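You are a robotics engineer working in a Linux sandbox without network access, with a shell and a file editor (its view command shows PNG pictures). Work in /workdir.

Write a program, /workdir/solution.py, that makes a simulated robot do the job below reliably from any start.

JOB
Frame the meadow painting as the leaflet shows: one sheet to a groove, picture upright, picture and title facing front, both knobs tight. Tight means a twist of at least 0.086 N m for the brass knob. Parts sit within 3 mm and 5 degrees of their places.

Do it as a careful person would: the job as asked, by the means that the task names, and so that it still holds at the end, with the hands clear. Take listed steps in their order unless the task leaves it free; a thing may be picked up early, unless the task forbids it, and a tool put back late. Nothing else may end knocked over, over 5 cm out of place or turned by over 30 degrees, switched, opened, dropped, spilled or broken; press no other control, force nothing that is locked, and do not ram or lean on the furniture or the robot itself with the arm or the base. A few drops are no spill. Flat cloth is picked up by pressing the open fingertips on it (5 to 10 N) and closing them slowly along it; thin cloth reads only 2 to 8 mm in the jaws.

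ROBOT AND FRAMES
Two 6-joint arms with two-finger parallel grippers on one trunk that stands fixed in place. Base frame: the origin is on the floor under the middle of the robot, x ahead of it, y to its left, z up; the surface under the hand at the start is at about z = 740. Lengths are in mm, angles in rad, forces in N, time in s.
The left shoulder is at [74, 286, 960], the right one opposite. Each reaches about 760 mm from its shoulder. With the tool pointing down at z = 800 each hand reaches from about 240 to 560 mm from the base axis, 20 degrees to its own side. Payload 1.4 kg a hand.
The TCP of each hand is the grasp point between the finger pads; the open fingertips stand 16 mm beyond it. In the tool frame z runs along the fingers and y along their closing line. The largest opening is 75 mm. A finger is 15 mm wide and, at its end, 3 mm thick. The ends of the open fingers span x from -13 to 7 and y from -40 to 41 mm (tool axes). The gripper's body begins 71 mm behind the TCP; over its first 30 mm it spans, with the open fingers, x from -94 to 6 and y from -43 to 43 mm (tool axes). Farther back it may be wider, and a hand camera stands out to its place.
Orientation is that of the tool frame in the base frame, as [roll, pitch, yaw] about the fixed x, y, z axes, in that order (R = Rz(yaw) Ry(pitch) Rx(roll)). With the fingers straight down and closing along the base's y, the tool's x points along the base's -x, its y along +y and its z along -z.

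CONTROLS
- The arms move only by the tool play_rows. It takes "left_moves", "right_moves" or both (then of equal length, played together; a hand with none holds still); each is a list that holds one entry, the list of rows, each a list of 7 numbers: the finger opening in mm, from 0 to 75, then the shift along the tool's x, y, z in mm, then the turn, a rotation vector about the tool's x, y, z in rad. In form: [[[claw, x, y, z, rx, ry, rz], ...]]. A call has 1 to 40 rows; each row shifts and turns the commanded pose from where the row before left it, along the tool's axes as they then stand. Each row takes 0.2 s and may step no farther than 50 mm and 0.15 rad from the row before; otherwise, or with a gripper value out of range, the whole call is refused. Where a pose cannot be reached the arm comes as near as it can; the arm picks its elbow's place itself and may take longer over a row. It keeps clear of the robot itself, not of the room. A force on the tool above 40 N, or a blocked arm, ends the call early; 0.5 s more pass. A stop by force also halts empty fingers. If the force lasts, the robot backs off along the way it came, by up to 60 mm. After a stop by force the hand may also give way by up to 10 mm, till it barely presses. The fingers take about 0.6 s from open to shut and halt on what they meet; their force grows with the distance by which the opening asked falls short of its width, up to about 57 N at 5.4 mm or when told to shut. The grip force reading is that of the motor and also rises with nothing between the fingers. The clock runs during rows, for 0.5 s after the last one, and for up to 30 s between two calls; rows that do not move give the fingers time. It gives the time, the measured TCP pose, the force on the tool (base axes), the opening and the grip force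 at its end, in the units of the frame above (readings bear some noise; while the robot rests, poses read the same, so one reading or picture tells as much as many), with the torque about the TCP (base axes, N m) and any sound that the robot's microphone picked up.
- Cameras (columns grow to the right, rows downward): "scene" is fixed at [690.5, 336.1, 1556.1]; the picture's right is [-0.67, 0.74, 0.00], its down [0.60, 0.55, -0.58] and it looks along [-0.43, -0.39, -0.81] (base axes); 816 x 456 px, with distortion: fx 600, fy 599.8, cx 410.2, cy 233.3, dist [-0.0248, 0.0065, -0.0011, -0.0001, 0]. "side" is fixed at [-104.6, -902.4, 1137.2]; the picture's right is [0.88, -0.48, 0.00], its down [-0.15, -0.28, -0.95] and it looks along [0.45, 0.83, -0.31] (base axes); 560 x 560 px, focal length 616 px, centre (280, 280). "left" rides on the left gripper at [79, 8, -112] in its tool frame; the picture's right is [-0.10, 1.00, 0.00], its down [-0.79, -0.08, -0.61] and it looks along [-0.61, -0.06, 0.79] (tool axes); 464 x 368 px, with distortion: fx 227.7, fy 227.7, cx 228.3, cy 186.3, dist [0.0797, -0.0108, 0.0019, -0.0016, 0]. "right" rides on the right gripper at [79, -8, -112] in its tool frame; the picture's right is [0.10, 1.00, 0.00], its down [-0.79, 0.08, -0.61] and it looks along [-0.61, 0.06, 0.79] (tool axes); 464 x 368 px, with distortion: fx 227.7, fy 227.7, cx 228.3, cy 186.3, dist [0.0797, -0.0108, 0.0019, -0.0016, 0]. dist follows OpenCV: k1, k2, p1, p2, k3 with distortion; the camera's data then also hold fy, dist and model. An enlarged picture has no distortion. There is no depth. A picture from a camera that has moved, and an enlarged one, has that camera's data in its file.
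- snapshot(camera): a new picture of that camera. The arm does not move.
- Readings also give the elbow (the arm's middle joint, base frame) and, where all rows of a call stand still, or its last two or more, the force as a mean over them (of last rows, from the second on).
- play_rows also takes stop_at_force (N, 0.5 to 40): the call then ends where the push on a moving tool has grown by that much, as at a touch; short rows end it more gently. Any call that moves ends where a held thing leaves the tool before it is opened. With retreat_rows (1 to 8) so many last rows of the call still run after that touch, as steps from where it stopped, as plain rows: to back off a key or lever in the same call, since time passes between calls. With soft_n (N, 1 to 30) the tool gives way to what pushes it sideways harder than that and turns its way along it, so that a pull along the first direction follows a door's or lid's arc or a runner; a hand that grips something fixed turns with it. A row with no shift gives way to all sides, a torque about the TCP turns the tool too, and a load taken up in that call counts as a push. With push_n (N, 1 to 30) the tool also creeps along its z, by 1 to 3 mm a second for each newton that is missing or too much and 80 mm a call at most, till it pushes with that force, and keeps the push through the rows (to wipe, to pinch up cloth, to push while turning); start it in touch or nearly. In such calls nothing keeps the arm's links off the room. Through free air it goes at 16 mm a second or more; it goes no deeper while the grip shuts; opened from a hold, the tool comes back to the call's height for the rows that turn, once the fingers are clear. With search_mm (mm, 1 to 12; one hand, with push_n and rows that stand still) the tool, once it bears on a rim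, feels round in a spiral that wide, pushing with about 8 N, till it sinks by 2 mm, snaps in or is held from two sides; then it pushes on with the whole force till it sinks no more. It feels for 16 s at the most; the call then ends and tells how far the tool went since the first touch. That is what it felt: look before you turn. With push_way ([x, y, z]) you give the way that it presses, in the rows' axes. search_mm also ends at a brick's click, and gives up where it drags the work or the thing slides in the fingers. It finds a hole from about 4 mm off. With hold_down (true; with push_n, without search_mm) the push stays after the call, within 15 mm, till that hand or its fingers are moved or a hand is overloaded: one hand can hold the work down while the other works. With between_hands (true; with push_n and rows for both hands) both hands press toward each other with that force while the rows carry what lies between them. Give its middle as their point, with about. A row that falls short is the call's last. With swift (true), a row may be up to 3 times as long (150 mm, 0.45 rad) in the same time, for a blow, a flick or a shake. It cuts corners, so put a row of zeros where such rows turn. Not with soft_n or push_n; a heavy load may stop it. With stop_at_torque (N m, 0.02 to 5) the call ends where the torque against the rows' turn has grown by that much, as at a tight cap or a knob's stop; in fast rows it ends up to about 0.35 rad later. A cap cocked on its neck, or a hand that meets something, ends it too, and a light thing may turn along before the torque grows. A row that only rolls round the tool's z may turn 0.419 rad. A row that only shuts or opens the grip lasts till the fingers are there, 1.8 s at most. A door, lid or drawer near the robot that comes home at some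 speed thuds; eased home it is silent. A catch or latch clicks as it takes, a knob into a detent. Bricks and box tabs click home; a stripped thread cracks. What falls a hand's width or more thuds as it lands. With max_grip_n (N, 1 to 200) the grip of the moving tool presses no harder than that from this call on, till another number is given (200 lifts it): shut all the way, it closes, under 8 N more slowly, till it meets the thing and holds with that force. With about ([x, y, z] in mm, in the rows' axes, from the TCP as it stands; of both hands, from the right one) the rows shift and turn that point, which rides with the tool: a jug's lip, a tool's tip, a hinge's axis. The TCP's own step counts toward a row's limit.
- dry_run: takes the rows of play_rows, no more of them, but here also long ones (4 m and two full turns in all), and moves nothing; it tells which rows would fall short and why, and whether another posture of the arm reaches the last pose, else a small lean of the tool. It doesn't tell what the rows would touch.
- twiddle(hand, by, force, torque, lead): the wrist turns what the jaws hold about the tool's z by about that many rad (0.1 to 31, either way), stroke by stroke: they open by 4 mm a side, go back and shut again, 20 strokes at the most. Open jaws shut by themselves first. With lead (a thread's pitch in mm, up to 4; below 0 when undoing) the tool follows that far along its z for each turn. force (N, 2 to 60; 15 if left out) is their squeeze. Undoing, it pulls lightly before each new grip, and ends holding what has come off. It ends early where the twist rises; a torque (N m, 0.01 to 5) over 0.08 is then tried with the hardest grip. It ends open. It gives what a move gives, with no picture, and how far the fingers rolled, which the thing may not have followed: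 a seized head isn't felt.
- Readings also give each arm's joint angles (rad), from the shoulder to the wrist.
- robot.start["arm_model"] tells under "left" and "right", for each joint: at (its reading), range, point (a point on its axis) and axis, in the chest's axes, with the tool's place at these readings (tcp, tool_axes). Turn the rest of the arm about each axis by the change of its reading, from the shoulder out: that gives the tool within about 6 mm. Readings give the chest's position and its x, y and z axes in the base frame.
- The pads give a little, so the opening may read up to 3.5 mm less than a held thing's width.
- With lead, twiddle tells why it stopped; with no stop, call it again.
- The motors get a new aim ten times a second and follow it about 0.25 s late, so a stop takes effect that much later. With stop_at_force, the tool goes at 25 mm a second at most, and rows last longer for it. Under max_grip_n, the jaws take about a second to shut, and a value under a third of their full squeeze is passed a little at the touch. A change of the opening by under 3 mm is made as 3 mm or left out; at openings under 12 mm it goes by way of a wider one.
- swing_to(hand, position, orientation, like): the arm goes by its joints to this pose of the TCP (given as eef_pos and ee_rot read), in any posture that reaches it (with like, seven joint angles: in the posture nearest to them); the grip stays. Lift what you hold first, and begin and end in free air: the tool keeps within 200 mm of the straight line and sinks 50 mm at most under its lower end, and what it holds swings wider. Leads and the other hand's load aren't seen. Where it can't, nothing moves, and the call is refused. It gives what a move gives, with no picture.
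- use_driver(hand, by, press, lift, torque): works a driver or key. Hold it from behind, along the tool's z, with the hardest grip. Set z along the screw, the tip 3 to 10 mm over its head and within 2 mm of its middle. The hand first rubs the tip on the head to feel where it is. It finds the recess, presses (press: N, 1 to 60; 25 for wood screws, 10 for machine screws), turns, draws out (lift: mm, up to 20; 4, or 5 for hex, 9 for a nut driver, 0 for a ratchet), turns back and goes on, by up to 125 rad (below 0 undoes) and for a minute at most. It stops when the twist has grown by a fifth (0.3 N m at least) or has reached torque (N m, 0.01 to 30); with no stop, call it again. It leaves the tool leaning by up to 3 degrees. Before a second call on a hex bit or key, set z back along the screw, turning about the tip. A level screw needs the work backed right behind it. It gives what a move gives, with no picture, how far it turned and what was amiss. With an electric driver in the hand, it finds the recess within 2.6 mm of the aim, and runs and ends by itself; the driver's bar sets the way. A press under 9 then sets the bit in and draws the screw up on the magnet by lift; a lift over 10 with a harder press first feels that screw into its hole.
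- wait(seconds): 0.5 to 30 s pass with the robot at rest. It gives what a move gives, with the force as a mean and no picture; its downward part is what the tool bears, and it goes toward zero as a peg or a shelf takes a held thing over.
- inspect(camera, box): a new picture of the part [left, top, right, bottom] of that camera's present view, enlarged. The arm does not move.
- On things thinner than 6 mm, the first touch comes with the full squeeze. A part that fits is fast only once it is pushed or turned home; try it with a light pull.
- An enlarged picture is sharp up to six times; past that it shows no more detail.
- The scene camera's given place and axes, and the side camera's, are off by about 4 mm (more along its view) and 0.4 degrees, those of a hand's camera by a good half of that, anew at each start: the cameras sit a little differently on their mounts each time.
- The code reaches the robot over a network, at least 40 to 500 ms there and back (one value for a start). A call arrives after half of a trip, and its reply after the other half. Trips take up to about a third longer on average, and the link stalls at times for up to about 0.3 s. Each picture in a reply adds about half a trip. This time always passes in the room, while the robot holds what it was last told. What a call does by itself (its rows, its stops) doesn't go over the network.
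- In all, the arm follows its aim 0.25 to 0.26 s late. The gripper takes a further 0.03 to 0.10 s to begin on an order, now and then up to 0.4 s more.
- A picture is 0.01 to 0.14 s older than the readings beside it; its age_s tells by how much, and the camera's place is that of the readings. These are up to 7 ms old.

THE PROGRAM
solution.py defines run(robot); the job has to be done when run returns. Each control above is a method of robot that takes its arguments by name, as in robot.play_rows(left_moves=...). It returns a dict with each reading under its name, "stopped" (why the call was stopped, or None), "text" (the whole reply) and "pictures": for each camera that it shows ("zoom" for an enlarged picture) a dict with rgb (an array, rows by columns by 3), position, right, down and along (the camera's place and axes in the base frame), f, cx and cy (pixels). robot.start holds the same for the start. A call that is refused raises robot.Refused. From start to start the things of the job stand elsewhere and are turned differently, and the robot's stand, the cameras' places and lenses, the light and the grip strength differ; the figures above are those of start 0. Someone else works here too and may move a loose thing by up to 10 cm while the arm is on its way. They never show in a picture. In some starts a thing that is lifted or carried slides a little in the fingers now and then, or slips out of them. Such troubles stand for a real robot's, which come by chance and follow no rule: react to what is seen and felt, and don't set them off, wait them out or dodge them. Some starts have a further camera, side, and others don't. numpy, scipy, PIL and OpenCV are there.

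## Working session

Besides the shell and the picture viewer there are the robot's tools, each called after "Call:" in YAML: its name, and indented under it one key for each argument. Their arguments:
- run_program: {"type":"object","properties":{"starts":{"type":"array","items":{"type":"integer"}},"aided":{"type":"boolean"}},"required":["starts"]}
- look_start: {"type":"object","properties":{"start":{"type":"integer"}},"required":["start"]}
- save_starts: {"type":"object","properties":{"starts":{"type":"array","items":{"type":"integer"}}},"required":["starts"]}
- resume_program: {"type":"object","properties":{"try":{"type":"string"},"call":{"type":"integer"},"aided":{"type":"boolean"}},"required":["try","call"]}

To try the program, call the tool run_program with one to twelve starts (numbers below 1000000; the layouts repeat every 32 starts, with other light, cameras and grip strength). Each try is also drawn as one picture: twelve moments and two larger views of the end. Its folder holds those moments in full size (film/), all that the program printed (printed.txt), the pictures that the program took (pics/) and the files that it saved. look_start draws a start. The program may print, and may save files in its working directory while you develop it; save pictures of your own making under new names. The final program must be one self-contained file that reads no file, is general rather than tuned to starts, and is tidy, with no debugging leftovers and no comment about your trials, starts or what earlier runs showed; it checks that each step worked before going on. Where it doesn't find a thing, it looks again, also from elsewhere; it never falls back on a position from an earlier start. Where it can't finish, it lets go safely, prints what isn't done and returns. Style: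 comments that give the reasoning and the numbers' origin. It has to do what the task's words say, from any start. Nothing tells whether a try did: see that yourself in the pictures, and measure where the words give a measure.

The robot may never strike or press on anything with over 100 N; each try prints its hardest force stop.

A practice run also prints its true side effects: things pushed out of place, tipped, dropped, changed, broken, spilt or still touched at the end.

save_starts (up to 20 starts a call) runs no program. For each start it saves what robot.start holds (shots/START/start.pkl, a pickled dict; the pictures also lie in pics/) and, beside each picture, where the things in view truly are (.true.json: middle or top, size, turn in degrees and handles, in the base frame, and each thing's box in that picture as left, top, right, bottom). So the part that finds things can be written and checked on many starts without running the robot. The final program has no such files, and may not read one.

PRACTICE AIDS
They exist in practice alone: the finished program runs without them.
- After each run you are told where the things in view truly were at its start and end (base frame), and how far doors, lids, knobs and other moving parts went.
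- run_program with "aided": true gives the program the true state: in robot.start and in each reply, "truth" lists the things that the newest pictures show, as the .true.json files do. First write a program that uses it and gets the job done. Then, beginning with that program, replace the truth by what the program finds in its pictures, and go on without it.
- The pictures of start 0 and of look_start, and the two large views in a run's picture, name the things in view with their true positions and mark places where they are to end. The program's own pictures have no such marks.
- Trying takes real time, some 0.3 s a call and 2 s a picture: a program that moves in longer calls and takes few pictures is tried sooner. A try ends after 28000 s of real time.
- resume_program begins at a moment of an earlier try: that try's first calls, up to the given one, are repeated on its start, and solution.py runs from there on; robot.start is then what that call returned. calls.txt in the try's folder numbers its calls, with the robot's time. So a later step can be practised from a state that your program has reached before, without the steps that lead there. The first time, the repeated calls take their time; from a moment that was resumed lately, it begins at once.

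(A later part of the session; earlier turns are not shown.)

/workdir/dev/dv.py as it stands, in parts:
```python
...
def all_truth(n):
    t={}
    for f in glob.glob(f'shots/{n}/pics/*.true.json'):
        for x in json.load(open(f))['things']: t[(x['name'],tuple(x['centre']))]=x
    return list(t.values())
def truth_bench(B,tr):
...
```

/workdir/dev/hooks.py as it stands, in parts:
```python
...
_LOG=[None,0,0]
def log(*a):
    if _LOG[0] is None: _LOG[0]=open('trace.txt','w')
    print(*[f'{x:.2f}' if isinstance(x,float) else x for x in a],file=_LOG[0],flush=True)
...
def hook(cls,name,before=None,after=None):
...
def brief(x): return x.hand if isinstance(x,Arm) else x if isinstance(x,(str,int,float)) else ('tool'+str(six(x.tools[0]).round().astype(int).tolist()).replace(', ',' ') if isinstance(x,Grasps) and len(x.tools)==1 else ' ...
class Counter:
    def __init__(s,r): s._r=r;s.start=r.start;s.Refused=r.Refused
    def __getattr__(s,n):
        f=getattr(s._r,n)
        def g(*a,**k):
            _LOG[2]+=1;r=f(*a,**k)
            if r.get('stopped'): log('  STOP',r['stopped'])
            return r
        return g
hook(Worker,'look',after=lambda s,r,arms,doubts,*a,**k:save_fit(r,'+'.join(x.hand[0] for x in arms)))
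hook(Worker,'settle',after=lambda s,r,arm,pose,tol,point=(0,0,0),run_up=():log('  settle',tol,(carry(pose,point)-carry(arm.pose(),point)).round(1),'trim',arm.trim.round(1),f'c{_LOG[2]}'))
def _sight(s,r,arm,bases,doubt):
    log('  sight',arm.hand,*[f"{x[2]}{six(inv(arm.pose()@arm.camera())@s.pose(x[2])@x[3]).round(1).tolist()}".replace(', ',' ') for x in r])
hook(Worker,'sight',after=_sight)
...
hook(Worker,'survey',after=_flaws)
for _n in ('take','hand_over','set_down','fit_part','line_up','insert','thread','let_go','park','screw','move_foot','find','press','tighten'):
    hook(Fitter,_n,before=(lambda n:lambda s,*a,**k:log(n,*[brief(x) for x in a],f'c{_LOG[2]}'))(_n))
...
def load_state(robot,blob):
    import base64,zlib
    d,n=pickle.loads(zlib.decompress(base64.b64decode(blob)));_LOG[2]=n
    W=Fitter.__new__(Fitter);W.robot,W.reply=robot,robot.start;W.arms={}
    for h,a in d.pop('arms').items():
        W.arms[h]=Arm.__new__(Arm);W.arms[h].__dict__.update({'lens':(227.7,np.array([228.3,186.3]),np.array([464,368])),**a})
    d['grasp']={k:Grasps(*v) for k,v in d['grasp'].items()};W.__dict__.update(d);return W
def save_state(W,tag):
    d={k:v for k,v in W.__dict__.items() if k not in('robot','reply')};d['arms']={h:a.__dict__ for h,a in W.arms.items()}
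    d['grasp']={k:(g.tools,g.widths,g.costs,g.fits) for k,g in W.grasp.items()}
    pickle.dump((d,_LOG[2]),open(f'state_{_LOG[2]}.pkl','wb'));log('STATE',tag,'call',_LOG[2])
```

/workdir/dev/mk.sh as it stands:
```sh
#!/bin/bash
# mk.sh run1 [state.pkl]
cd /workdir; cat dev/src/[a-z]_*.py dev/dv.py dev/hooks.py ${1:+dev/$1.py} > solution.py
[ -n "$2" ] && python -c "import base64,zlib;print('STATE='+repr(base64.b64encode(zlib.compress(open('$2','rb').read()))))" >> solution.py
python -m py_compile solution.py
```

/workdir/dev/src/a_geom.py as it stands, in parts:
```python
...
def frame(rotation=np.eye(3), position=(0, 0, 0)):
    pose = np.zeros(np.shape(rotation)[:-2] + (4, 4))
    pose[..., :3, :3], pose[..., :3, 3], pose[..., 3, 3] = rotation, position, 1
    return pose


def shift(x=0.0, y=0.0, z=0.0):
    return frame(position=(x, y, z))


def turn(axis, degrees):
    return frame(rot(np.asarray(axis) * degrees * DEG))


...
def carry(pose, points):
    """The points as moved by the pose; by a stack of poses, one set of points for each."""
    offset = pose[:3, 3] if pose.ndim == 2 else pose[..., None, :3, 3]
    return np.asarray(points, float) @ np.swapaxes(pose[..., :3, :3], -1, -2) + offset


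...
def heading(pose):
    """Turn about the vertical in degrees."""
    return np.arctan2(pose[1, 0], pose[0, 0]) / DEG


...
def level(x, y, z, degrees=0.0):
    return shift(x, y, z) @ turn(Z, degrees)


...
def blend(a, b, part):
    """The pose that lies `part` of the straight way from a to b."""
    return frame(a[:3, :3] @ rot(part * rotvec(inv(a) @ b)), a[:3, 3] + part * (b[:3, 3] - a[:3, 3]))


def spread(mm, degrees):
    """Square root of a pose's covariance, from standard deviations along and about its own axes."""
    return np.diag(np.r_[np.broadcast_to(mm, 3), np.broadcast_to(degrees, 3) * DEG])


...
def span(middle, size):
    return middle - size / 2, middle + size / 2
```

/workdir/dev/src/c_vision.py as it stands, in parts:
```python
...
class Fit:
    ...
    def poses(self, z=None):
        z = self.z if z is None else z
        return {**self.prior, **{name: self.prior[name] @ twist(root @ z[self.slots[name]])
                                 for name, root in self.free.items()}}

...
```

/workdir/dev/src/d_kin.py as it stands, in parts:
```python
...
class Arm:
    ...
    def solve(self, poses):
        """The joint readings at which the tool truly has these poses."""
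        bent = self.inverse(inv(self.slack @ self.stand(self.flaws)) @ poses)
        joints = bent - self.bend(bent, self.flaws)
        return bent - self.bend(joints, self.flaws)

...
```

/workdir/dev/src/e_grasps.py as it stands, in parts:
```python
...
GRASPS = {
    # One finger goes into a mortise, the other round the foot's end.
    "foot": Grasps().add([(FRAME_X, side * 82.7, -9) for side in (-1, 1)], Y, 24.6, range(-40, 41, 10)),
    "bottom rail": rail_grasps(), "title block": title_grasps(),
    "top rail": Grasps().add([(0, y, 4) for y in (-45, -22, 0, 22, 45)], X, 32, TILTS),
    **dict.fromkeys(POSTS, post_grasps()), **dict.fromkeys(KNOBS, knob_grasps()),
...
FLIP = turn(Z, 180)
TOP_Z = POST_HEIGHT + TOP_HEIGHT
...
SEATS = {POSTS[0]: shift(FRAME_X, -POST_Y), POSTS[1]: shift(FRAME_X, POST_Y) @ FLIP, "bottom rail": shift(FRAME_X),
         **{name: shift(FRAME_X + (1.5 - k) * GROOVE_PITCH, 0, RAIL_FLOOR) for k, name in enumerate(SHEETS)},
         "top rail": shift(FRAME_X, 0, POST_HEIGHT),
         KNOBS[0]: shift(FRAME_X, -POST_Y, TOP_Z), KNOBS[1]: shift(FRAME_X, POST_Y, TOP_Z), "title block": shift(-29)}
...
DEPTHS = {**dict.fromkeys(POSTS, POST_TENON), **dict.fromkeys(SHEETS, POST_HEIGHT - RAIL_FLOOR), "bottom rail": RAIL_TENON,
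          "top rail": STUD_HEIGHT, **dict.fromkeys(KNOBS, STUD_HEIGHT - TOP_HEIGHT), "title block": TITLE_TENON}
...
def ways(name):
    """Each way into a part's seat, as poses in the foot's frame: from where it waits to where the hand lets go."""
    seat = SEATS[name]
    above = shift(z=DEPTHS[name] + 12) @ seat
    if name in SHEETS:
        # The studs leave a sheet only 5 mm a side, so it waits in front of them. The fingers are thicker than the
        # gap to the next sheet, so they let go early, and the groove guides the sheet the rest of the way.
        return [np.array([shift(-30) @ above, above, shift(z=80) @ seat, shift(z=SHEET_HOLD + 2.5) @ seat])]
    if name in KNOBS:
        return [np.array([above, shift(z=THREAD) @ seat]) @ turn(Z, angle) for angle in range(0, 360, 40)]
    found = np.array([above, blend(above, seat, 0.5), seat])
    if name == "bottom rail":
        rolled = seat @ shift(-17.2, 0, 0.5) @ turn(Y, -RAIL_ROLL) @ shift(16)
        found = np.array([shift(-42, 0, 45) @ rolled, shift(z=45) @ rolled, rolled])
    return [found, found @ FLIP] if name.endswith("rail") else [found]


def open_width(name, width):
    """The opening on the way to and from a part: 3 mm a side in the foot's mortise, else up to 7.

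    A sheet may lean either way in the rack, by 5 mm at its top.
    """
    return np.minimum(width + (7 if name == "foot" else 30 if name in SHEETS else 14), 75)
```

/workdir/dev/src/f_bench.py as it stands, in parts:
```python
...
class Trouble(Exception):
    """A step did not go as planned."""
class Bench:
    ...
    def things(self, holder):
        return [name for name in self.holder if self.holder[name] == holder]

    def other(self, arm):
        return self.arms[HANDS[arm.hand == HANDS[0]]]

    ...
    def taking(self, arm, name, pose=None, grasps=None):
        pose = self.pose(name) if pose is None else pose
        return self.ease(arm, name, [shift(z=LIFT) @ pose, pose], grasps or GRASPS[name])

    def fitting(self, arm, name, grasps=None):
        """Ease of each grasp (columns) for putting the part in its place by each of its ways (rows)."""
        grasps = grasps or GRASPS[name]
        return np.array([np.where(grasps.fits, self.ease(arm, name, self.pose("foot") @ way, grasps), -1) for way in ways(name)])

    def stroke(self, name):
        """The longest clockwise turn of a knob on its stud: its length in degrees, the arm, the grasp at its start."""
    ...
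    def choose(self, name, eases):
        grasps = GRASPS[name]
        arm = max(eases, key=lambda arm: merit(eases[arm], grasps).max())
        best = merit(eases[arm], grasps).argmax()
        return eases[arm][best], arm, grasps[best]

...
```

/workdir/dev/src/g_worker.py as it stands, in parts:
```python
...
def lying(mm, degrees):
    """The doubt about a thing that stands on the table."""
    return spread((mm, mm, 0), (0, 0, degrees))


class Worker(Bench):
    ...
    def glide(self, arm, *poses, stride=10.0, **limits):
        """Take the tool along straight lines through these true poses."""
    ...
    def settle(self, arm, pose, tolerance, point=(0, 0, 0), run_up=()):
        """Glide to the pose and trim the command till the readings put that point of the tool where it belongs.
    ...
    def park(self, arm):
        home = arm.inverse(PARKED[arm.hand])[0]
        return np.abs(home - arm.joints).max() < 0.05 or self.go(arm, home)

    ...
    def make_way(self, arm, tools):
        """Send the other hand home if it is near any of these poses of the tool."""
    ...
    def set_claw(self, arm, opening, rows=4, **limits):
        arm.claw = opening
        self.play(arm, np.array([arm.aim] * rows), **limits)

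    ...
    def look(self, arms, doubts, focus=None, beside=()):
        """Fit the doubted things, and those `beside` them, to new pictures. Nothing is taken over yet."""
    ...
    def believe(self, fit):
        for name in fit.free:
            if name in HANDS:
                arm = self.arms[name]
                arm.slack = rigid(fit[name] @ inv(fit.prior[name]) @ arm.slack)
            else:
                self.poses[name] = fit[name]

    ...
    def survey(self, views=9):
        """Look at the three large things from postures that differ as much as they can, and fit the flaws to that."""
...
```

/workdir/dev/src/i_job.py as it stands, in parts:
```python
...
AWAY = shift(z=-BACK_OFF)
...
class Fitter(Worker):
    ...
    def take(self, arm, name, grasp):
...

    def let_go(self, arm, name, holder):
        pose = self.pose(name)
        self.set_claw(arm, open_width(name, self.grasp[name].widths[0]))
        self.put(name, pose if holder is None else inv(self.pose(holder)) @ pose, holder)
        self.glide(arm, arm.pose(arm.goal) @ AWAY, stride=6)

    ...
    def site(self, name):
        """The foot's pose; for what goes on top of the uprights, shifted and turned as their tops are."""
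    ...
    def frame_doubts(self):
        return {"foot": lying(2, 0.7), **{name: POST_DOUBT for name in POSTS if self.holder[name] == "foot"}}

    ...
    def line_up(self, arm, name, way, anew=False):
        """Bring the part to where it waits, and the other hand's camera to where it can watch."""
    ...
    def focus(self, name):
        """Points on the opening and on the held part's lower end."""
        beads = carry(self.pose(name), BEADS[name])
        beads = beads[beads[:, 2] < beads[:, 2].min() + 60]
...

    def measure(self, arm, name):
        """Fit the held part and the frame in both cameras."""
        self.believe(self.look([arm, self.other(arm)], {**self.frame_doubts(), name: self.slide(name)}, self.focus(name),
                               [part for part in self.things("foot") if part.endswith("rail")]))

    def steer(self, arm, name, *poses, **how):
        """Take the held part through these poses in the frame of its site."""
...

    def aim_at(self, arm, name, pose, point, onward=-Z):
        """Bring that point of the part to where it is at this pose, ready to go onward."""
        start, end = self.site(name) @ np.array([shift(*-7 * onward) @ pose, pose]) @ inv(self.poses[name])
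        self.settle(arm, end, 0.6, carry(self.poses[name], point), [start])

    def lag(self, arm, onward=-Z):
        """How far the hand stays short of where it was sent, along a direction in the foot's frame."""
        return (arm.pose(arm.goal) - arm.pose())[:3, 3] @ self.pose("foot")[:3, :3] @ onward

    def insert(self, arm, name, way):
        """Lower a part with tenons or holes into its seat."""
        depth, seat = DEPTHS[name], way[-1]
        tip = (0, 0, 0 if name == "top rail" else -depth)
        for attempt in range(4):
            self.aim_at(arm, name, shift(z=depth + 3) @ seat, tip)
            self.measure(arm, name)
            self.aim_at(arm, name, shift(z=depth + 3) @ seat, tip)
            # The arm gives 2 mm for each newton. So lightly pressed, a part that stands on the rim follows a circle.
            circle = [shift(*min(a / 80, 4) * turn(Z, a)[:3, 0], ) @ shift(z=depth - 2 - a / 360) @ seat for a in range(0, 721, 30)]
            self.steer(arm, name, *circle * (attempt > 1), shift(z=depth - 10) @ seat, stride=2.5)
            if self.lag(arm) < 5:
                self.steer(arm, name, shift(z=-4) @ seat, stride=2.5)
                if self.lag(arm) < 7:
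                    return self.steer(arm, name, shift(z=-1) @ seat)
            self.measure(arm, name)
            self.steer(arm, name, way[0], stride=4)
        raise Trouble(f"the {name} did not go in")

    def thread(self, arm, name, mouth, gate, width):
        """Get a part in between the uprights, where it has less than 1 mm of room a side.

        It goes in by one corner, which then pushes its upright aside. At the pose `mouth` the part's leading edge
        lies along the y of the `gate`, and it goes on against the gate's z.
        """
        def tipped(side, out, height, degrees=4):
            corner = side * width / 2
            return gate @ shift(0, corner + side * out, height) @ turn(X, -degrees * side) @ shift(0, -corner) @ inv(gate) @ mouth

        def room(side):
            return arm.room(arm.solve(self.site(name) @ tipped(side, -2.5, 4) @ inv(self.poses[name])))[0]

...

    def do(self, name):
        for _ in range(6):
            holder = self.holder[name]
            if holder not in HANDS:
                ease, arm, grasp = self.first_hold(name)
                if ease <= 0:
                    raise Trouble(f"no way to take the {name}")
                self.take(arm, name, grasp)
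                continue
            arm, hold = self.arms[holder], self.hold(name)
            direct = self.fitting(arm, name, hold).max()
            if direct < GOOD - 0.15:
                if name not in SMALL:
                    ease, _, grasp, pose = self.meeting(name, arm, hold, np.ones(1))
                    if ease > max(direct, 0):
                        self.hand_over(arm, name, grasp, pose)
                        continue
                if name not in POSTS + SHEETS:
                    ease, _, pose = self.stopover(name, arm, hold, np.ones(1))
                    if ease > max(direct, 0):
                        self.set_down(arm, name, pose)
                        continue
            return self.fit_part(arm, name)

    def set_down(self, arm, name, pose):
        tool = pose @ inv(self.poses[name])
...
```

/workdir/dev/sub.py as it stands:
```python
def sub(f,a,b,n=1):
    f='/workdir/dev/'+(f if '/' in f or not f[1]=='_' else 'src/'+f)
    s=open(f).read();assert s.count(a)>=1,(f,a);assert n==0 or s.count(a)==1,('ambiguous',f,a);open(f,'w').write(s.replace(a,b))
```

```bash
cd /workdir && cat > /tmp/e.py <<'E'
exec(open('/workdir/dev/sub.py').read())
s=open('/workdir/dev/src/i_job.py').read()
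a=s.index("    def aim_at(self")
s=s[:a]+'''    def aim_at(self, arm, name, pose, point, onward=-Z):
        """Bring that point of the part to where it is at this pose, ready to go onward, till the cameras confirm it."""
        for _ in range(4):
            start, end = self.site(name) @ np.array([shift(*-7 * onward) @ pose, pose]) @ inv(self.poses[name])
            self.settle(arm, end, 0.6, carry(self.poses[name], point), [start])
            self.measure(arm, name)
            miss = carry(inv(self.site(name)) @ self.pose(name), point) - carry(pose, point)
            if np.linalg.norm(np.cross(miss, onward)) < 0.8 and abs(miss @ onward) < 2:
                return

    def lag(self, arm, onward=-Z):
        """How far the hand stays short of where it was sent, along a direction in the foot's frame."""
        return (arm.pose(arm.goal) - arm.pose())[:3, 3] @ self.pose("foot")[:3, :3] @ onward

    def above(self, name):
        """Height of a part over its seat."""
        return (inv(self.pose("foot")) @ self.pose(name))[2, 3] - SEATS[name][2, 3]

    def insert(self, arm, name, way):
        """Lower a part with tenons or holes into its seat. Their chamfers catch it from 1.9 mm off."""
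        depth, end = DEPTHS[name], way[-1]
        seat = shift(z=SEATS[name][2, 3] - end[2, 3]) @ end
        tip, travel = (0, 0, 0 if name in KNOBS + ["top rail"] else -depth), depth - (end - seat)[2, 3]
        for attempt in range(3):
            self.aim_at(arm, name, shift(z=depth + 3) @ seat, tip)
            # The arm gives 2 mm for each newton, so going past the rim or the seat only presses lightly.
            self.steer(arm, name, shift(z=depth - 7) @ seat, stride=2)
            if self.above(name) < depth - 2:
                if travel > 4:
                    self.steer(arm, name, shift(z=-4) @ end, stride=2.5)
                self.measure(arm, name)
                if self.above(name) < depth - travel + 1.7:
                    return self.steer(arm, name, shift(z=-1) @ end)
            self.steer(arm, name, way[0], stride=4)
            self.line_up(arm, name, way, anew=True)
        raise Trouble(f"the {name} did not go in")

    def thread(self, arm, name, mouth, gate, width):
        """Get a part in between the uprights, where it has less than 1 mm of room a side.

        It goes in by one corner, which then pushes its upright aside. At the pose `mouth` the part's leading edge
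        lies along the y of the `gate`, and it goes on against the gate's z.
        """
        def tipped(side, out, height, degrees=4):
            corner = side * width / 2
            return gate @ shift(0, corner + side * out, height) @ turn(X, -degrees * side) @ shift(0, -corner) @ inv(gate) @ mouth

        def room(side):
            return arm.room(arm.solve(self.site(name) @ tipped(side, -2.5, 4) @ inv(self.poses[name])))[0]

        side, onward = max((-1, 1), key=room), -gate[:3, 2]
        self.steer(arm, name, tipped(side, 0, 12, 0))
        self.aim_at(arm, name, tipped(side, -2.5, 4), carry(inv(mouth) @ gate, (0, side * width / 2, 0)), onward)
        for pose in (tipped(side, -2.5, -4.5), None):
            if pose is None:
                self.steer(arm, name, tipped(side, 2.5, -4.5), tipped(side, 2.5, -12), tipped(side, 2, -20, 1), stride=2)
            else:
                self.steer(arm, name, pose, stride=2)
            if self.lag(arm, onward) > (6 if pose is None else 3.5):
                return False
        return True

    def fit_sheet(self, arm, name, way):
        mouth = shift(z=DEPTHS[name]) @ SEATS[name]
        for _ in range(4):
            if self.thread(arm, name, mouth, mouth, SHEET_WIDTH):
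                self.steer(arm, name, shift(z=-28) @ mouth, stride=2)
                self.measure(arm, name)
                corners = carry(inv(self.site(name)) @ self.pose(name), [(0, y, 0) for y in span(0, SHEET_WIDTH)])
                if np.abs(corners[:, 0] - mouth[0, 3]).max() < 0.45 * GROOVE_PITCH and corners[:, 2].max() < mouth[2, 3] - 15:
                    break
            self.steer(arm, name, shift(z=6) @ mouth, way[1], way[0], stride=4)
            self.line_up(arm, name, way, anew=True)
        else:
            raise Trouble(f"the {name} did not get into its grooves")
        tips = carry(self.site(name) @ way[-1] @ inv(self.poses[name]), [(-6, 0, 16), (6, 0, 16)])[:, 2].min()
        # However the sheet sits in the fingers, their tips stop just above the sheets that are in.
        self.steer(arm, name, shift(z=FOOT_Z + RAIL_FLOOR + SHEET_HEIGHT + 3.5 - tips) @ way[-1], stride=7)
        if self.lag(arm) > 6:
            raise Trouble(f"the {name} sticks in its grooves")

    def fit_rail(self, arm, name, way):
        corners = carry(way[1], SHAPES[name].corners)
        lead = corners[corners[:, 0].argmax()]
        gate = shift(FRAME_X - 16, 0, lead[2]) @ turn(Y, -90)
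        for _ in range(4):
            if self.thread(arm, name, shift(FRAME_X - 16 - lead[0]) @ way[1], gate, RAIL_LENGTH):
                break
            self.steer(arm, name, way[0], stride=4)
            self.line_up(arm, name, way, anew=True)
        else:
            raise Trouble(f"the {name} did not get in between the uprights")
        self.steer(arm, name, way[1], shift(z=12) @ way[-1], stride=3)
        self.aim_at(arm, name, shift(z=5) @ way[-1], (0, 0, -RAIL_TENON))
        self.steer(arm, name, shift(z=-1) @ way[-1], stride=2)
        self.set_claw(arm, open_width(name, 32))
        # The front finger follows the rail up to where its front face belongs, which pushes the tenon into the slot.
        tool = inv(self.pose("foot")) @ arm.pose()
        tip = min(carry(tool, [(0, side * arm.opening / 2, 16) for side in (-1, 1)]), key=lambda tip: tip[0])
        self.glide(arm, *(self.pose("foot") @ shift(x, 0, 7 - tip[2]) @ tool for x in (2, FRAME_X - 14 - tip[0])), stride=1.5)

    def fit_part(self, arm, name):
        way = ways(name)[self.fitting(arm, name, self.hold(name))[:, 0].argmax()]
        self.line_up(arm, name, way)
        (self.fit_sheet if name in SHEETS else self.fit_rail if name == "bottom rail" else self.insert)(arm, name, way)
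        self.let_go(arm, name, "foot", 14)
        self.poses[name] = SEATS[name] @ (FLIP if way[-1][1, 1] * SEATS[name][1, 1] < 0 else np.eye(4))
        if name in KNOBS:
            self.poses[name] = shift(z=THREAD) @ self.poses[name]
        doubts = {**self.frame_doubts(), name: spread((2, 1, 3), (1, 5 if name == "bottom rail" else 1, 1))}
        self.believe(self.look([arm, self.other(arm)], doubts, carry(self.pose(name), BEADS[name]), self.rails(name)))

    def rails(self, apart_from=None):
        return [name for name in self.things("foot") if name.endswith("rail") and name != apart_from]

    # The knobs ---------------------------------------------------------------

    def knob_gap(self, arm, name):
        """Look at a knob on its stud; how far it stands above the top rail."""
        doubts = {"foot": lying(2, 0.7), name: spread((0.3, 0.3, 1), (0.5, 0.5, 0))}
        self.believe(self.look([arm], doubts, carry(self.pose(name), 3 * BEADS[name]), ["top rail"]))
        return self.poses[name][2, 3] - self.poses["top rail"][2, 3] - TOP_HEIGHT

    def screw(self, name):
        """Run a knob down with a grip so light that it slips at the stop; then tighten it with a firmer one."""
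        length, arm, grasp = self.stroke(name)
        if length < 40:
            raise Trouble(f"no hand can turn the {name}")
        wide = open_width(name, grasp.widths[0])

        def tool(degrees):
            # Toward the end the fingertips stay up, clear of the rail.
            place_ = shift(*self.poses[name][:2, 3], max(self.poses[name][2, 3] - 0.5, TOP_Z + 2))
            return self.pose("foot") @ place_ @ turn(Z, -degrees) @ grasp.tools[0]

        def swing(start, end):
            self.glide(arm, *map(tool, np.linspace(start, end, int(abs(end - start) / 5) + 1)[1:]))

        def twist_at(grip):
            """Mean torque about the vertical in a short stroke, with this grip or with none."""
            if grip:
                self.set_claw(arm, 0, max_grip_n=grip)
            torques = []
            for start in range(0, 40, 8):
                swing(start, start + 8)
                torques.append(self.reply[arm.hand + "_ft_torque"][2])
            self.set_claw(arm, wide)
            swing(40, 0)
            return np.mean(torques)

        self.make_way(arm, [tool(0) @ AWAY, *map(tool, range(0, length + 1, 30))])
        self.set_claw(arm, wide)
        self.travel(arm, arm.solve(tool(0) @ AWAY)[0])
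        gap = self.knob_gap(arm, name)
        self.settle(arm, tool(0) @ shift(z=-15), 1.2)
        for _ in range(12):
            self.settle(arm, tool(0), 1.2)
            gap = self.knob_gap(arm, name)
            if gap < 0.35:
                break
            self.settle(arm, tool(0), 1.2)
            for _ in range(int(min(gap + 0.2, 1.0) / PITCH * 360 / length) + 1):
                self.set_claw(arm, 0, max_grip_n=12)
                swing(0, length)
                self.set_claw(arm, wide)
                swing(length, 0)
        friction = twist_at(0)
        for grip in (36, 36, 36, 36, 45, 45, 200, 200, 200, 200):
            if twist_at(grip) - friction > 0.14:
                break
            self.knob_gap(arm, name)
            self.settle(arm, tool(0), 1.2)
        else:
            raise Trouble(f"the {name} does not get tight")
        self.glide(arm, tool(0) @ AWAY, stride=6)

    # The foot ----------------------------------------------------------------

    def draw_foot(self, goal):
        """Slide the foot to that place, lifted just enough to take most of its weight."""
        way = [shift(z=2) @ blend(self.pose("foot"), goal, part) for part in (0, 0.25, 0.5, 0.75, 1)]
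        ease, arm, grasp = self.choose("foot", {arm: np.minimum(self.taking(arm, "foot"), self.ease(arm, "foot", way, GRASPS["foot"]))
                                                for arm in self.arms.values()})
        if ease <= 0:
            raise Trouble("no way to take the foot")
        self.take(arm, "foot", grasp)
        hold = inv(self.poses["foot"])
        self.glide(arm, shift(z=3) @ arm.pose(arm.goal), shift(z=3) @ goal @ hold, stride=4)
        self.settle(arm, goal @ hold, 2)
        self.let_go(arm, "foot", None)
        self.put("foot", level(*self.pose("foot")[:2, 3], FOOT_Z, heading(self.pose("foot"))))
        self.believe(self.look([arm], {"foot": lying(3, 2)}))

'''+s[s.index("    def do(self, name)"):]
open('/workdir/dev/src/i_job.py','w').write(s)
sub('i_job.py','''    def let_go(self, arm, name, holder):
        pose = self.pose(name)
        self.set_claw(arm, open_width(name, self.grasp[name].widths[0]))''','''    def let_go(self, arm, name, holder, room=75):
        pose, width = self.pose(name), self.grasp[name].widths[0]
        self.set_claw(arm, min(open_width(name, width), width + room))''')
sub('i_job.py','''self.focus(name),
                               [part for part in self.things("foot") if part.endswith("rail")]))''','self.focus(name), self.rails()))')
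sub('i_job.py','''            return self.fit_part(arm, name)
''','''            self.fit_part(arm, name)
            return name in KNOBS and self.screw(name)
''')
sub('e_grasps.py','shift(-17.2, 0, 0.5)','shift(-18.6, 0, 0.5)')
sub('hooks.py',"'screw','move_foot'","'screw','draw_foot'")
sub('hooks.py',"""            if r.get('stopped'): log('  STOP',r['stopped'])
""","""            if r.get('stopped'): log('  STOP',r['stopped'])
            for key in r:
                if 'sound' in key or 'hear' in key: log('  SOUND',r[key])
            if any(w in r.get('text','') for w in('thud','click','crack')): log('  SOUND',r['text'][-120:].replace('\\n',' '))
            for t in r.get('truth') or []: _truth(t)
""")
sub('hooks.py',"class Counter:","""_TR={}
def _truth(t):
    old=_TR.setdefault(t['name'],[]);c=np.array(t['centre'])
    if old and min(np.linalg.norm(c-o) for o in old)>3 and t['name'] in('frame foot','sheet rack','frame parts board','frame leaflet'): log('  MOVED',t['name'],c,t['yaw'],t['tilt'],f'c{_LOG[2]}')
    if not old or min(np.linalg.norm(c-o) for o in old)>3: old.append(c)
    _TR.setdefault('last',{})[t['name']]=t
class Counter:""")
open('/workdir/dev/hooks.py','a').write('''hook(Fitter,'knob_gap',after=lambda s,r,*a:log('    gap',float(r)))
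hook(Fitter,'above',after=lambda s,r,*a:log('  above',float(r)))
def _tq(s,r,arm,*a,**k):
    if arm.claw==0 and not s.things(arm.hand) and abs(arm.opening-17)<4: log('    tq',s.reply[arm.hand+'_grip_force'],s.reply[arm.hand+'_ft_torque'][2])
hook(Worker,'glide',after=_tq)
''')
E
python /tmp/e.py; cat > dev/run1.py <<'E'
def run(robot):
    if 'STATE' in globals(): W=load_state(Counter(robot),STATE)
    else:
        W=Fitter(Counter(robot))
        truth_bench(W,robot.start['truth']);W.margin=20
        for a in W.arms.values(): W.park(a)
        W.survey()
        try: W.draw_foot(level(428,np.clip(W.pose('foot')[1,3],-30,30),FOOT_Z,0))
        except Trouble as e: print('foot',e)
    for n in SEATS:
        if W.holder[n]=='foot': continue
        save_state(W,n)
        try: W.do(n)
        except Trouble as e: print(n,e);log('FAILED',n,e);break
    else:
        for a in W.arms.values(): W.park(a)
        print('done')
E
dev/mk.sh run1; python - <<'E'
exec(open('/workdir/dev/off.py').read())
for n in range(20):
    t={x['name']:x for x in all_truth(n)};print(n,*[(k[:6],t[k]['centre'][:2],t[k]['yaw']+90,t[k]['tilt']) if k in t else None for k in('frame foot','title block','bottom rail')],[round(v) for v in t['frame parts board']['centre'][:2]+t['sheet rack']['centre'][:2]])
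E
```

```text
0 ('frame ', [380.0, -136.0], 2.0, 0) ('title ', [203.0, -118.0], -40.0, 0) ('bottom', [492.0, -307.0], 161.0, 0) [363, -437, 374, 130]
1 ('frame ', [458.0, -36.0], -6.0, 0) ('title ', [287.0, -208.0], -12.0, 0) ('bottom', [282.0, -385.0], 188.0, 0) [436, -293, 438, 228]
2 ('frame ', [491.0, -113.0], 9.0, 0) ('title ', [309.0, -135.0], 20.0, 0) ('bottom', [592.0, -189.0], 7.0, 0) [442, -386, 490, 177]
3 ('frame ', [512.0, -26.0], 8.0, 0) ('title ', [305.0, -262.0], 100.0, 0) ('bottom', [584.0, -392.0], 35.0, 14) [468, -293, 471, 248]
4 ('frame ', [459.0, 77.0], -4.0, 0) ('title ', [549.0, 79.0], -15.0, 0) ('bottom', [582.0, -221.0], 217.0, 90) [433, -192, 403, 354]
5 ('frame ', [504.0, 16.0], -12.0, 0) ('title ', [343.0, -44.0], 80.0, 0) ('bottom', [364.0, -113.0], 263.0, 0) [471, -282, 467, 279]
6 ('frame ', [414.0, -136.0], -19.0, 0) ('title ', [227.0, -240.0], 224.0, 0) ('bottom', [228.0, -351.0], 169.0, 0) [393, -404, 349, 136]
7 ('frame ', [382.0, -61.0], 7.0, 0) ('title ', [248.0, 7.0], -71.0, 0) ('bottom', [245.0, -129.0], 65.0, 0) [344, -339, 389, 222]
8 ('frame ', [442.0, 3.0], -11.0, 0) ('title ', [270.0, -220.0], 67.0, 0) ('bottom', [553.0, -301.0], 19.0, 0) [415, -270, 432, 271]
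9 ('frame ', [495.0, 17.0], -9.0, 0) ('title ', [305.0, 39.0], -70.0, 0) ('bottom', [336.0, -229.0], -10.0, 0) [482, -242, 459, 308]
10 ('frame ', [453.0, -22.0], 7.0, 0) ('title ', [267.0, -69.0], -7.0, 0) ('bottom', [277.0, -312.0], 151.0, 39) [415, -296, 439, 255]
11 ('frame ', [435.0, -67.0], -1.0, 0) ('title ', [297.0, -41.0], 169.0, 0) ('bottom', [550.0, -348.0], 187.0, 0) [400, -320, 425, 243]
12 ('frame ', [379.0, -122.0], -3.0, 0) ('title ', [239.0, -191.0], -88.0, 0) ('bottom', [439.0, -501.0], 2.0, 0) [392, -438, 342, 143]
13 ('frame ', [447.0, -16.0], 9.0, 0) ('title ', [294.0, -136.0], 260.0, 0) ('bottom', [529.0, -451.0], -24.0, 39) [407, -324, 431, 252]
14 ('frame ', [438.0, 34.0], -2.0, 0) ('title ', [333.0, -8.0], 44.0, 0) ('bottom', [542.0, -264.0], -15.0, 0) [409, -237, 431, 342]
15 ('frame ', [445.0, -140.0], 0.0, 0) ('title ', [282.0, -53.0], 163.0, 0) ('bottom', [337.0, -230.0], 207.0, 13) [426, -409, 441, 127]
16 ('frame ', [545.0, -140.0], 0.0, 0) ('title ', [528.0, -265.0], 84.0, 0) ('bottom', [367.0, -324.0], 165.0, 0) [509, -434, 515, 134]
17 ('frame ', [419.0, 53.0], -4.0, 0) ('title ', [273.0, -64.0], 269.0, 0) ('bottom', [477.0, -398.0], -61.0, 39) [391, -232, 438, 342]
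18 ('frame ', [406.0, -53.0], 8.0, 0) ('title ', [510.0, -300.0], 135.0, 0) ('bottom', [261.0, -151.0], 259.0, 0) [365, -320, 363, 261]
19 ('frame ', [444.0, -118.0], 9.0, 0) ('title ', [328.0, -65.0], 171.0, 0) ('bottom', [318.0, -300.0], -71.0, 90) [445, -424, 441, 163]
```

```bash
cd /workdir && sed -i "s/np.clip(W.pose('foot')\[1,3\],-30,30)/W.pose('foot')[1,3]/" dev/run1.py && dev/mk.sh run1
```

```text
(no output)
```

Call:
run_program:
  starts: [1,3,8,9,11,14]
  aided: true

```text
start 1: the program ran to its end; ended at 174 s after 54 calls; force stops 0; side effects: frame foot is still touched; picture: runs/023_start1/film.png
truly, at the start (base frame, mm): frame foot middle [458.0, -36.0, 751.0], turned -96.0 degrees; frame upright middle [498.0, -205.0, 845.0], turned -90.0 degrees; frame upright middle [498.0, -275.0, 845.0], turned -90.0 degrees; bottom rail middle [282.0, -385.0, 755.0], turned 98.0 degrees; top rail middle [378.0, -338.0, 771.0], turned -90.0 degrees; title block middle [287.0, -208.0, 752.0], turned -102.0 degrees; clear pane middle [381.0, 292.0, 823.0], turned -83.0 degrees; window mount middle [395.0, 152.0, 823.0], turned -83.0 degrees; meadow painting middle [482.0, 305.0, 823.0], turned -83.0 degrees; backing board middle [500.0, 166.0, 823.0], turned -83.0 degrees; brass knob middle [374.0, -188.0, 772.0], turned -90.0 degrees; brass knob middle [374.0, -233.0, 772.0], turned -90.0 degrees; sheet rack middle [438.0, 228.0, 755.0], turned -83.0 degrees; frame parts board middle [436.0, -293.0, 750.0], turned -90.0 degrees; frame leaflet middle [691.0, -11.0, 873.0], turned -90.0 degrees
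truly, at the end (base frame, mm): frame foot middle [435.0, -36.0, 751.0], turned -91.0 degrees; frame upright middle [498.0, -205.0, 845.0], turned -90.0 degrees; frame upright middle [498.0, -275.0, 845.0], turned -90.0 degrees; bottom rail middle [282.0, -385.0, 755.0], turned 98.0 degrees; top rail middle [378.0, -338.0, 771.0], turned -90.0 degrees; title block middle [287.0, -208.0, 752.0], turned -102.0 degrees; clear pane middle [381.0, 292.0, 823.0], turned -83.0 degrees; window mount middle [395.0, 152.0, 823.0], turned -83.0 degrees; meadow painting middle [482.0, 305.0, 823.0], turned -83.0 degrees; backing board middle [500.0, 166.0, 823.0], turned -83.0 degrees; brass knob middle [374.0, -188.0, 772.0], turned -90.0 degrees; brass knob middle [374.0, -233.0, 772.0], turned -90.0 degrees; frame parts board middle [436.0, -293.0, 750.0], turned -90.0 degrees; frame leaflet middle [691.0, -11.0, 873.0], turned -90.0 degrees; sheet rack middle [438.0, 228.0, 755.0], turned -83.0 degrees
foot something is in the way of the right hand
first upright no free way for the right hand

start 3: the program did not end by itself; ended at 165 s after 63 calls; force stops 0; side effects: frame foot is still touched; frame upright0 is still touched; picture: runs/023_start3/film.png
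truly, at the start (base frame, mm): frame foot middle [512.0, -26.0, 751.0], turned -82.0 degrees; frame upright middle [534.0, -208.0, 845.0], turned -93.0 degrees; frame upright middle [530.0, -278.0, 845.0], turned -93.0 degrees; bottom rail middle [584.0, -392.0, 760.0], turned -55.0 degrees; top rail middle [407.0, -335.0, 771.0], turned -93.0 degrees; title block middle [305.0, -262.0, 752.0], turned 10.0 degrees; clear pane middle [419.0, 316.0, 823.0], turned -88.0 degrees; window mount middle [421.0, 176.0, 823.0], turned -88.0 degrees; meadow painting middle [522.0, 320.0, 823.0], turned -88.0 degrees; backing board middle [527.0, 180.0, 823.0], turned -88.0 degrees; brass knob middle [411.0, -185.0, 772.0], turned -93.0 degrees; brass knob middle [409.0, -230.0, 772.0], turned -93.0 degrees; sheet rack middle [471.0, 248.0, 755.0], turned -88.0 degrees; frame parts board middle [468.0, -293.0, 750.0], turned -93.0 degrees
truly, at the end (base frame, mm): frame foot middle [231.0, 319.0, 998.0], turned -89.0 degrees; frame upright middle [435.0, -85.0, 872.0], turned -88.0 degrees; frame upright middle [530.0, -278.0, 845.0], turned -93.0 degrees; bottom rail middle [584.0, -392.0, 760.0], turned -55.0 degrees; top rail middle [478.0, -295.0, 771.0], turned -89.0 degrees; title block middle [305.0, -262.0, 752.0], turned 10.0 degrees; clear pane middle [419.0, 316.0, 823.0], turned -88.0 degrees; window mount middle [421.0, 176.0, 823.0], turned -88.0 degrees; meadow painting middle [522.0, 320.0, 823.0], turned -88.0 degrees; backing board middle [527.0, 180.0, 823.0], turned -88.0 degrees; brass knob middle [411.0, -185.0, 772.0], turned -93.0 degrees; brass knob middle [409.0, -230.0, 772.0], turned -93.0 degrees; frame parts board middle [468.0, -293.0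, 750.0], turned -93.0 degrees; frame leaflet middle [724.0, -60.0, 873.0], turned -101.0 degrees; sheet rack middle [471.0, 248.0, 755.0], turned -88.0 degrees
foot something is in the way of the left hand

start 8: the program did not end by itself; ended at 164 s after 65 calls; force stops 0; side effects: frame foot is still touched; frame upright0 is still touched; picture: runs/023_start8/film.png
truly, at the start (base frame, mm): frame foot middle [442.0, 3.0, 751.0], turned -101.0 degrees; frame upright middle [477.0, -182.0, 845.0], turned -90.0 degrees; frame upright middle [477.0, -252.0, 845.0], turned -90.0 degrees; bottom rail middle [553.0, -301.0, 755.0], turned -71.0 degrees; top rail middle [357.0, -315.0, 771.0], turned -90.0 degrees; title block middle [270.0, -220.0, 752.0], turned -23.0 degrees; clear pane middle [380.0, 339.0, 823.0], turned -88.0 degrees; window mount middle [381.0, 199.0, 823.0], turned -88.0 degrees; meadow painting middle [482.0, 343.0, 823.0], turned -88.0 degrees; backing board middle [488.0, 203.0, 823.0], turned -88.0 degrees; brass knob middle [353.0, -165.0, 772.0], turned -90.0 degrees; brass knob middle [353.0, -210.0, 772.0], turned -90.0 degrees; sheet rack middle [432.0, 271.0, 755.0], turned -88.0 degrees; frame parts board middle [415.0, -270.0, 750.0], turned -90.0 degrees; frame leaflet middle [675.0, -11.0, 873.0], turned -90.0 degrees
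truly, at the end (base frame, mm): frame foot middle [224.0, 319.0, 995.0], turned -94.0 degrees; frame upright middle [442.0, -56.0, 872.0], turned -90.0 degrees; frame upright middle [477.0, -252.0, 845.0], turned -90.0 degrees; bottom rail middle [553.0, -301.0, 755.0], turned -71.0 degrees; top rail middle [357.0, -315.0, 771.0], turned -90.0 degrees; title block middle [270.0, -220.0, 752.0], turned -23.0 degrees; clear pane middle [380.0, 339.0, 823.0], turned -88.0 degrees; window mount middle [381.0, 199.0, 823.0], turned -88.0 degrees; meadow painting middle [482.0, 343.0, 823.0], turned -88.0 degrees; backing board middle [488.0, 203.0, 823.0], turned -88.0 degrees; brass knob middle [353.0, -165.0, 772.0], turned -90.0 degrees; brass knob middle [353.0, -210.0, 772.0], turned -90.0 degrees; frame leaflet middle [675.0, -11.0, 873.0], turned -90.0 degrees; frame parts board middle [415.0, -270.0, 750.0], turned -90.0 degrees; sheet rack middle [432.0, 271.0, 755.0], turned -88.0 degrees
foot something is in the way of the left hand

start 9: the program did not end by itself; ended at 169 s after 61 calls; force stops 0; side effects: frame foot is still touched; frame upright0 is still touched; picture: runs/023_start9/film.png
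truly, at the start (base frame, mm): frame foot middle [495.0, 17.0, 751.0], turned -99.0 degrees; frame upright middle [555.0, -163.0, 845.0], turned -97.0 degrees; frame upright middle [546.0, -232.0, 845.0], turned -97.0 degrees; bottom rail middle [336.0, -229.0, 755.0], turned -100.0 degrees; top rail middle [419.0, -280.0, 771.0], turned -97.0 degrees; title block middle [305.0, 39.0, 752.0], turned -160.0 degrees; clear pane middle [423.0, 385.0, 823.0], turned -100.0 degrees; window mount middle [395.0, 248.0, 823.0], turned -100.0 degrees; meadow painting middle [523.0, 368.0, 823.0], turned -100.0 degrees; backing board middle [499.0, 230.0, 823.0], turned -100.0 degrees; brass knob middle [434.0, -130.0, 772.0], turned -97.0 degrees; brass knob middle [428.0, -175.0, 772.0], turned -97.0 degrees; frame parts board middle [482.0, -242.0, 750.0], turned -97.0 degrees; sheet rack middle [459.0, 308.0, 755.0], turned -100.0 degrees
truly, at the end (base frame, mm): frame foot middle [230.0, 316.0, 1000.0], turned -89.0 degrees; frame upright middle [443.0, -44.0, 871.0], turned -90.0 degrees; frame upright middle [546.0, -232.0, 845.0], turned -97.0 degrees; bottom rail middle [336.0, -229.0, 755.0], turned -100.0 degrees; top rail middle [419.0, -280.0, 771.0], turned -97.0 degrees; title block middle [305.0, 39.0, 752.0], turned -160.0 degrees; clear pane middle [423.0, 385.0, 823.0], turned -100.0 degrees; window mount middle [395.0, 248.0, 823.0], turned -100.0 degrees; meadow painting middle [523.0, 368.0, 823.0], turned -100.0 degrees; backing board middle [499.0, 230.0, 823.0], turned -100.0 degrees; brass knob middle [434.0, -130.0, 772.0], turned -97.0 degrees; brass knob middle [428.0, -175.0, 772.0], turned -97.0 degrees; frame parts board middle [482.0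, -242.0, 750.0], turned -97.0 degrees; frame leaflet middle [743.0, 0.0, 873.0], turned -88.0 degrees; sheet rack middle [459.0, 308.0, 755.0], turned -100.0 degrees
foot something is in the way of the left hand

start 11: the program did not end by itself; ended at 183 s after 63 calls; force stops 0; side effects: frame foot is still touched; frame upright0 is still touched; picture: runs/023_start11/film.png
truly, at the start (base frame, mm): frame foot middle [435.0, -67.0, 751.0], turned -91.0 degrees; frame upright middle [460.0, -231.0, 845.0], turned -89.0 degrees; frame upright middle [462.0, -301.0, 845.0], turned -89.0 degrees; bottom rail middle [550.0, -348.0, 755.0], turned 97.0 degrees; top rail middle [343.0, -367.0, 771.0], turned -89.0 degrees; title block middle [297.0, -41.0, 752.0], turned 79.0 degrees; clear pane middle [396.0, 323.0, 823.0], turned -105.0 degrees; window mount middle [356.0, 188.0, 823.0], turned -105.0 degrees; meadow painting middle [495.0, 297.0, 823.0], turned -105.0 degrees; backing board middle [459.0, 161.0, 823.0], turned -105.0 degrees; brass knob middle [336.0, -217.0, 772.0], turned -89.0 degrees; brass knob middle [337.0, -262.0, 772.0], turned -89.0 degrees; sheet rack middle [425.0, 243.0, 755.0], turned -105.0 degrees; frame parts board middle [400.0, -320.0, 750.0], turned -89.0 degrees; frame leaflet middle [693.0, -39.0, 873.0], turned -92.0 degrees
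truly, at the end (base frame, mm): frame foot middle [230.0, 319.0, 993.0], turned -89.0 degrees; frame upright middle [441.0, -135.0, 860.0], turned -89.0 degrees; frame upright middle [462.0, -301.0, 845.0], turned -89.0 degrees; bottom rail middle [550.0, -348.0, 755.0], turned 97.0 degrees; top rail middle [343.0, -367.0, 771.0], turned -89.0 degrees; title block middle [297.0, -41.0, 752.0], turned 79.0 degrees; clear pane middle [396.0, 323.0, 823.0], turned -105.0 degrees; window mount middle [356.0, 188.0, 823.0], turned -105.0 degrees; meadow painting middle [495.0, 297.0, 823.0], turned -105.0 degrees; backing board middle [459.0, 161.0, 823.0], turned -105.0 degrees; brass knob middle [336.0, -217.0, 772.0], turned -89.0 degrees; brass knob middle [337.0, -262.0, 772.0], turned -89.0 degrees; frame parts board middle [400.0, -320.0, 750.0], turned -89.0 degrees; frame leaflet middle [693.0, -39.0, 873.0], turned -92.0 degrees; sheet rack middle [425.0, 243.0, 755.0], turned -105.0 degrees
foot something is in the way of the left hand

start 14: the program did not end by itself; ended at 164 s after 66 calls; force stops 0; side effects: frame foot is still touched; frame upright0 is still touched; picture: runs/023_start14/film.png
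truly, at the start (base frame, mm): frame foot middle [438.0, 34.0, 751.0], turned -92.0 degrees; frame upright middle [474.0, -151.0, 845.0], turned -92.0 degrees; frame upright middle [471.0, -221.0, 845.0], turned -92.0 degrees; bottom rail middle [542.0, -264.0, 755.0], turned -105.0 degrees; top rail middle [349.0, -279.0, 771.0], turned -92.0 degrees; title block middle [333.0, -8.0, 752.0], turned -46.0 degrees; clear pane middle [362.0, 392.0, 823.0], turned -71.0 degrees; window mount middle [404.0, 259.0, 823.0], turned -71.0 degrees; meadow painting middle [459.0, 426.0, 823.0], turned -71.0 degrees; backing board middle [505.0, 294.0, 823.0], turned -71.0 degrees; brass knob middle [351.0, -129.0, 772.0], turned -92.0 degrees; brass knob middle [349.0, -174.0, 772.0], turned -92.0 degrees; frame parts board middle [409.0, -237.0, 750.0], turned -92.0 degrees; sheet rack middle [431.0, 342.0, 755.0], turned -71.0 degrees; frame leaflet middle [676.0, 72.0, 873.0], turned -89.0 degrees
truly, at the end (base frame, mm): frame foot middle [227.0, 321.0, 992.0], turned -89.0 degrees; frame upright middle [449.0, -26.0, 876.0], turned -90.0 degrees; frame upright middle [471.0, -221.0, 845.0], turned -92.0 degrees; bottom rail middle [542.0, -264.0, 755.0], turned -105.0 degrees; top rail middle [349.0, -279.0, 771.0], turned -92.0 degrees; title block middle [267.0, -50.0, 748.0], turned -42.0 degrees; clear pane middle [362.0, 392.0, 823.0], turned -71.0 degrees; window mount middle [404.0, 259.0, 823.0], turned -71.0 degrees; meadow painting middle [459.0, 426.0, 823.0], turned -71.0 degrees; backing board middle [505.0, 294.0, 823.0], turned -71.0 degrees; brass knob middle [351.0, -129.0, 772.0], turned -92.0 degrees; brass knob middle [349.0, -174.0, 772.0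], turned -92.0 degrees; frame leaflet middle [676.0, 72.0, 873.0], turned -89.0 degrees; frame parts board middle [409.0, -237.0, 750.0], turned -92.0 degrees; sheet rack middle [431.0, 342.0, 755.0], turned -71.0 degrees
foot something is in the way of the left hand
```

```bash
cd /workdir; for s in 1 3 8 9 11 14; do echo == $s; grep -E "STATE|FAILED|MOVED|STOP|SOUND|!!|hand_over|set_down" runs/023_start$s/trace.txt | cut -c1-130 | sed 's/STATE //;s/ call / /' | tr '\n' ';' ; echo; done
```

```text
== 1
  MOVED frame foot [436. -36. 753.] -91.00 2 c51;  !! draw_foot something is in the way of the right hand;first upright 53;  !! take no free way for the right hand;FAILED first upright no free way for the right hand;
== 3
  MOVED frame foot [434. -23. 752.] -88.00 2 c49;  !! draw_foot something is in the way of the left hand;first upright 51;  MOVED frame foot [429. -23. 753.] -88.00 2 c53;  MOVED frame foot [231. 319. 998.] -89.00 10 c62;
== 8
  MOVED frame foot [432.   9. 751.] -90.00 0 c51;  !! draw_foot something is in the way of the left hand;first upright 54;  MOVED frame foot [224. 319. 995.] -94.00 3 c64;
== 9
  MOVED frame foot [438.  22. 752.] -89.00 1 c50;  !! draw_foot something is in the way of the left hand;first upright 51;  MOVED frame foot [ 230.  316. 1000.] -89.00 12 c60;
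== 11
  !! draw_foot something is in the way of the left hand;first upright 52;  MOVED frame foot [433. -65. 753.] -89.00 2 c54;  MOVED frame foot [230. 319. 993.] -89.00 3 c62;
== 14
  !! draw_foot something is in the way of the left hand;first upright 55;  MOVED frame foot [227. 321. 992.] -89.00 3 c65;
```

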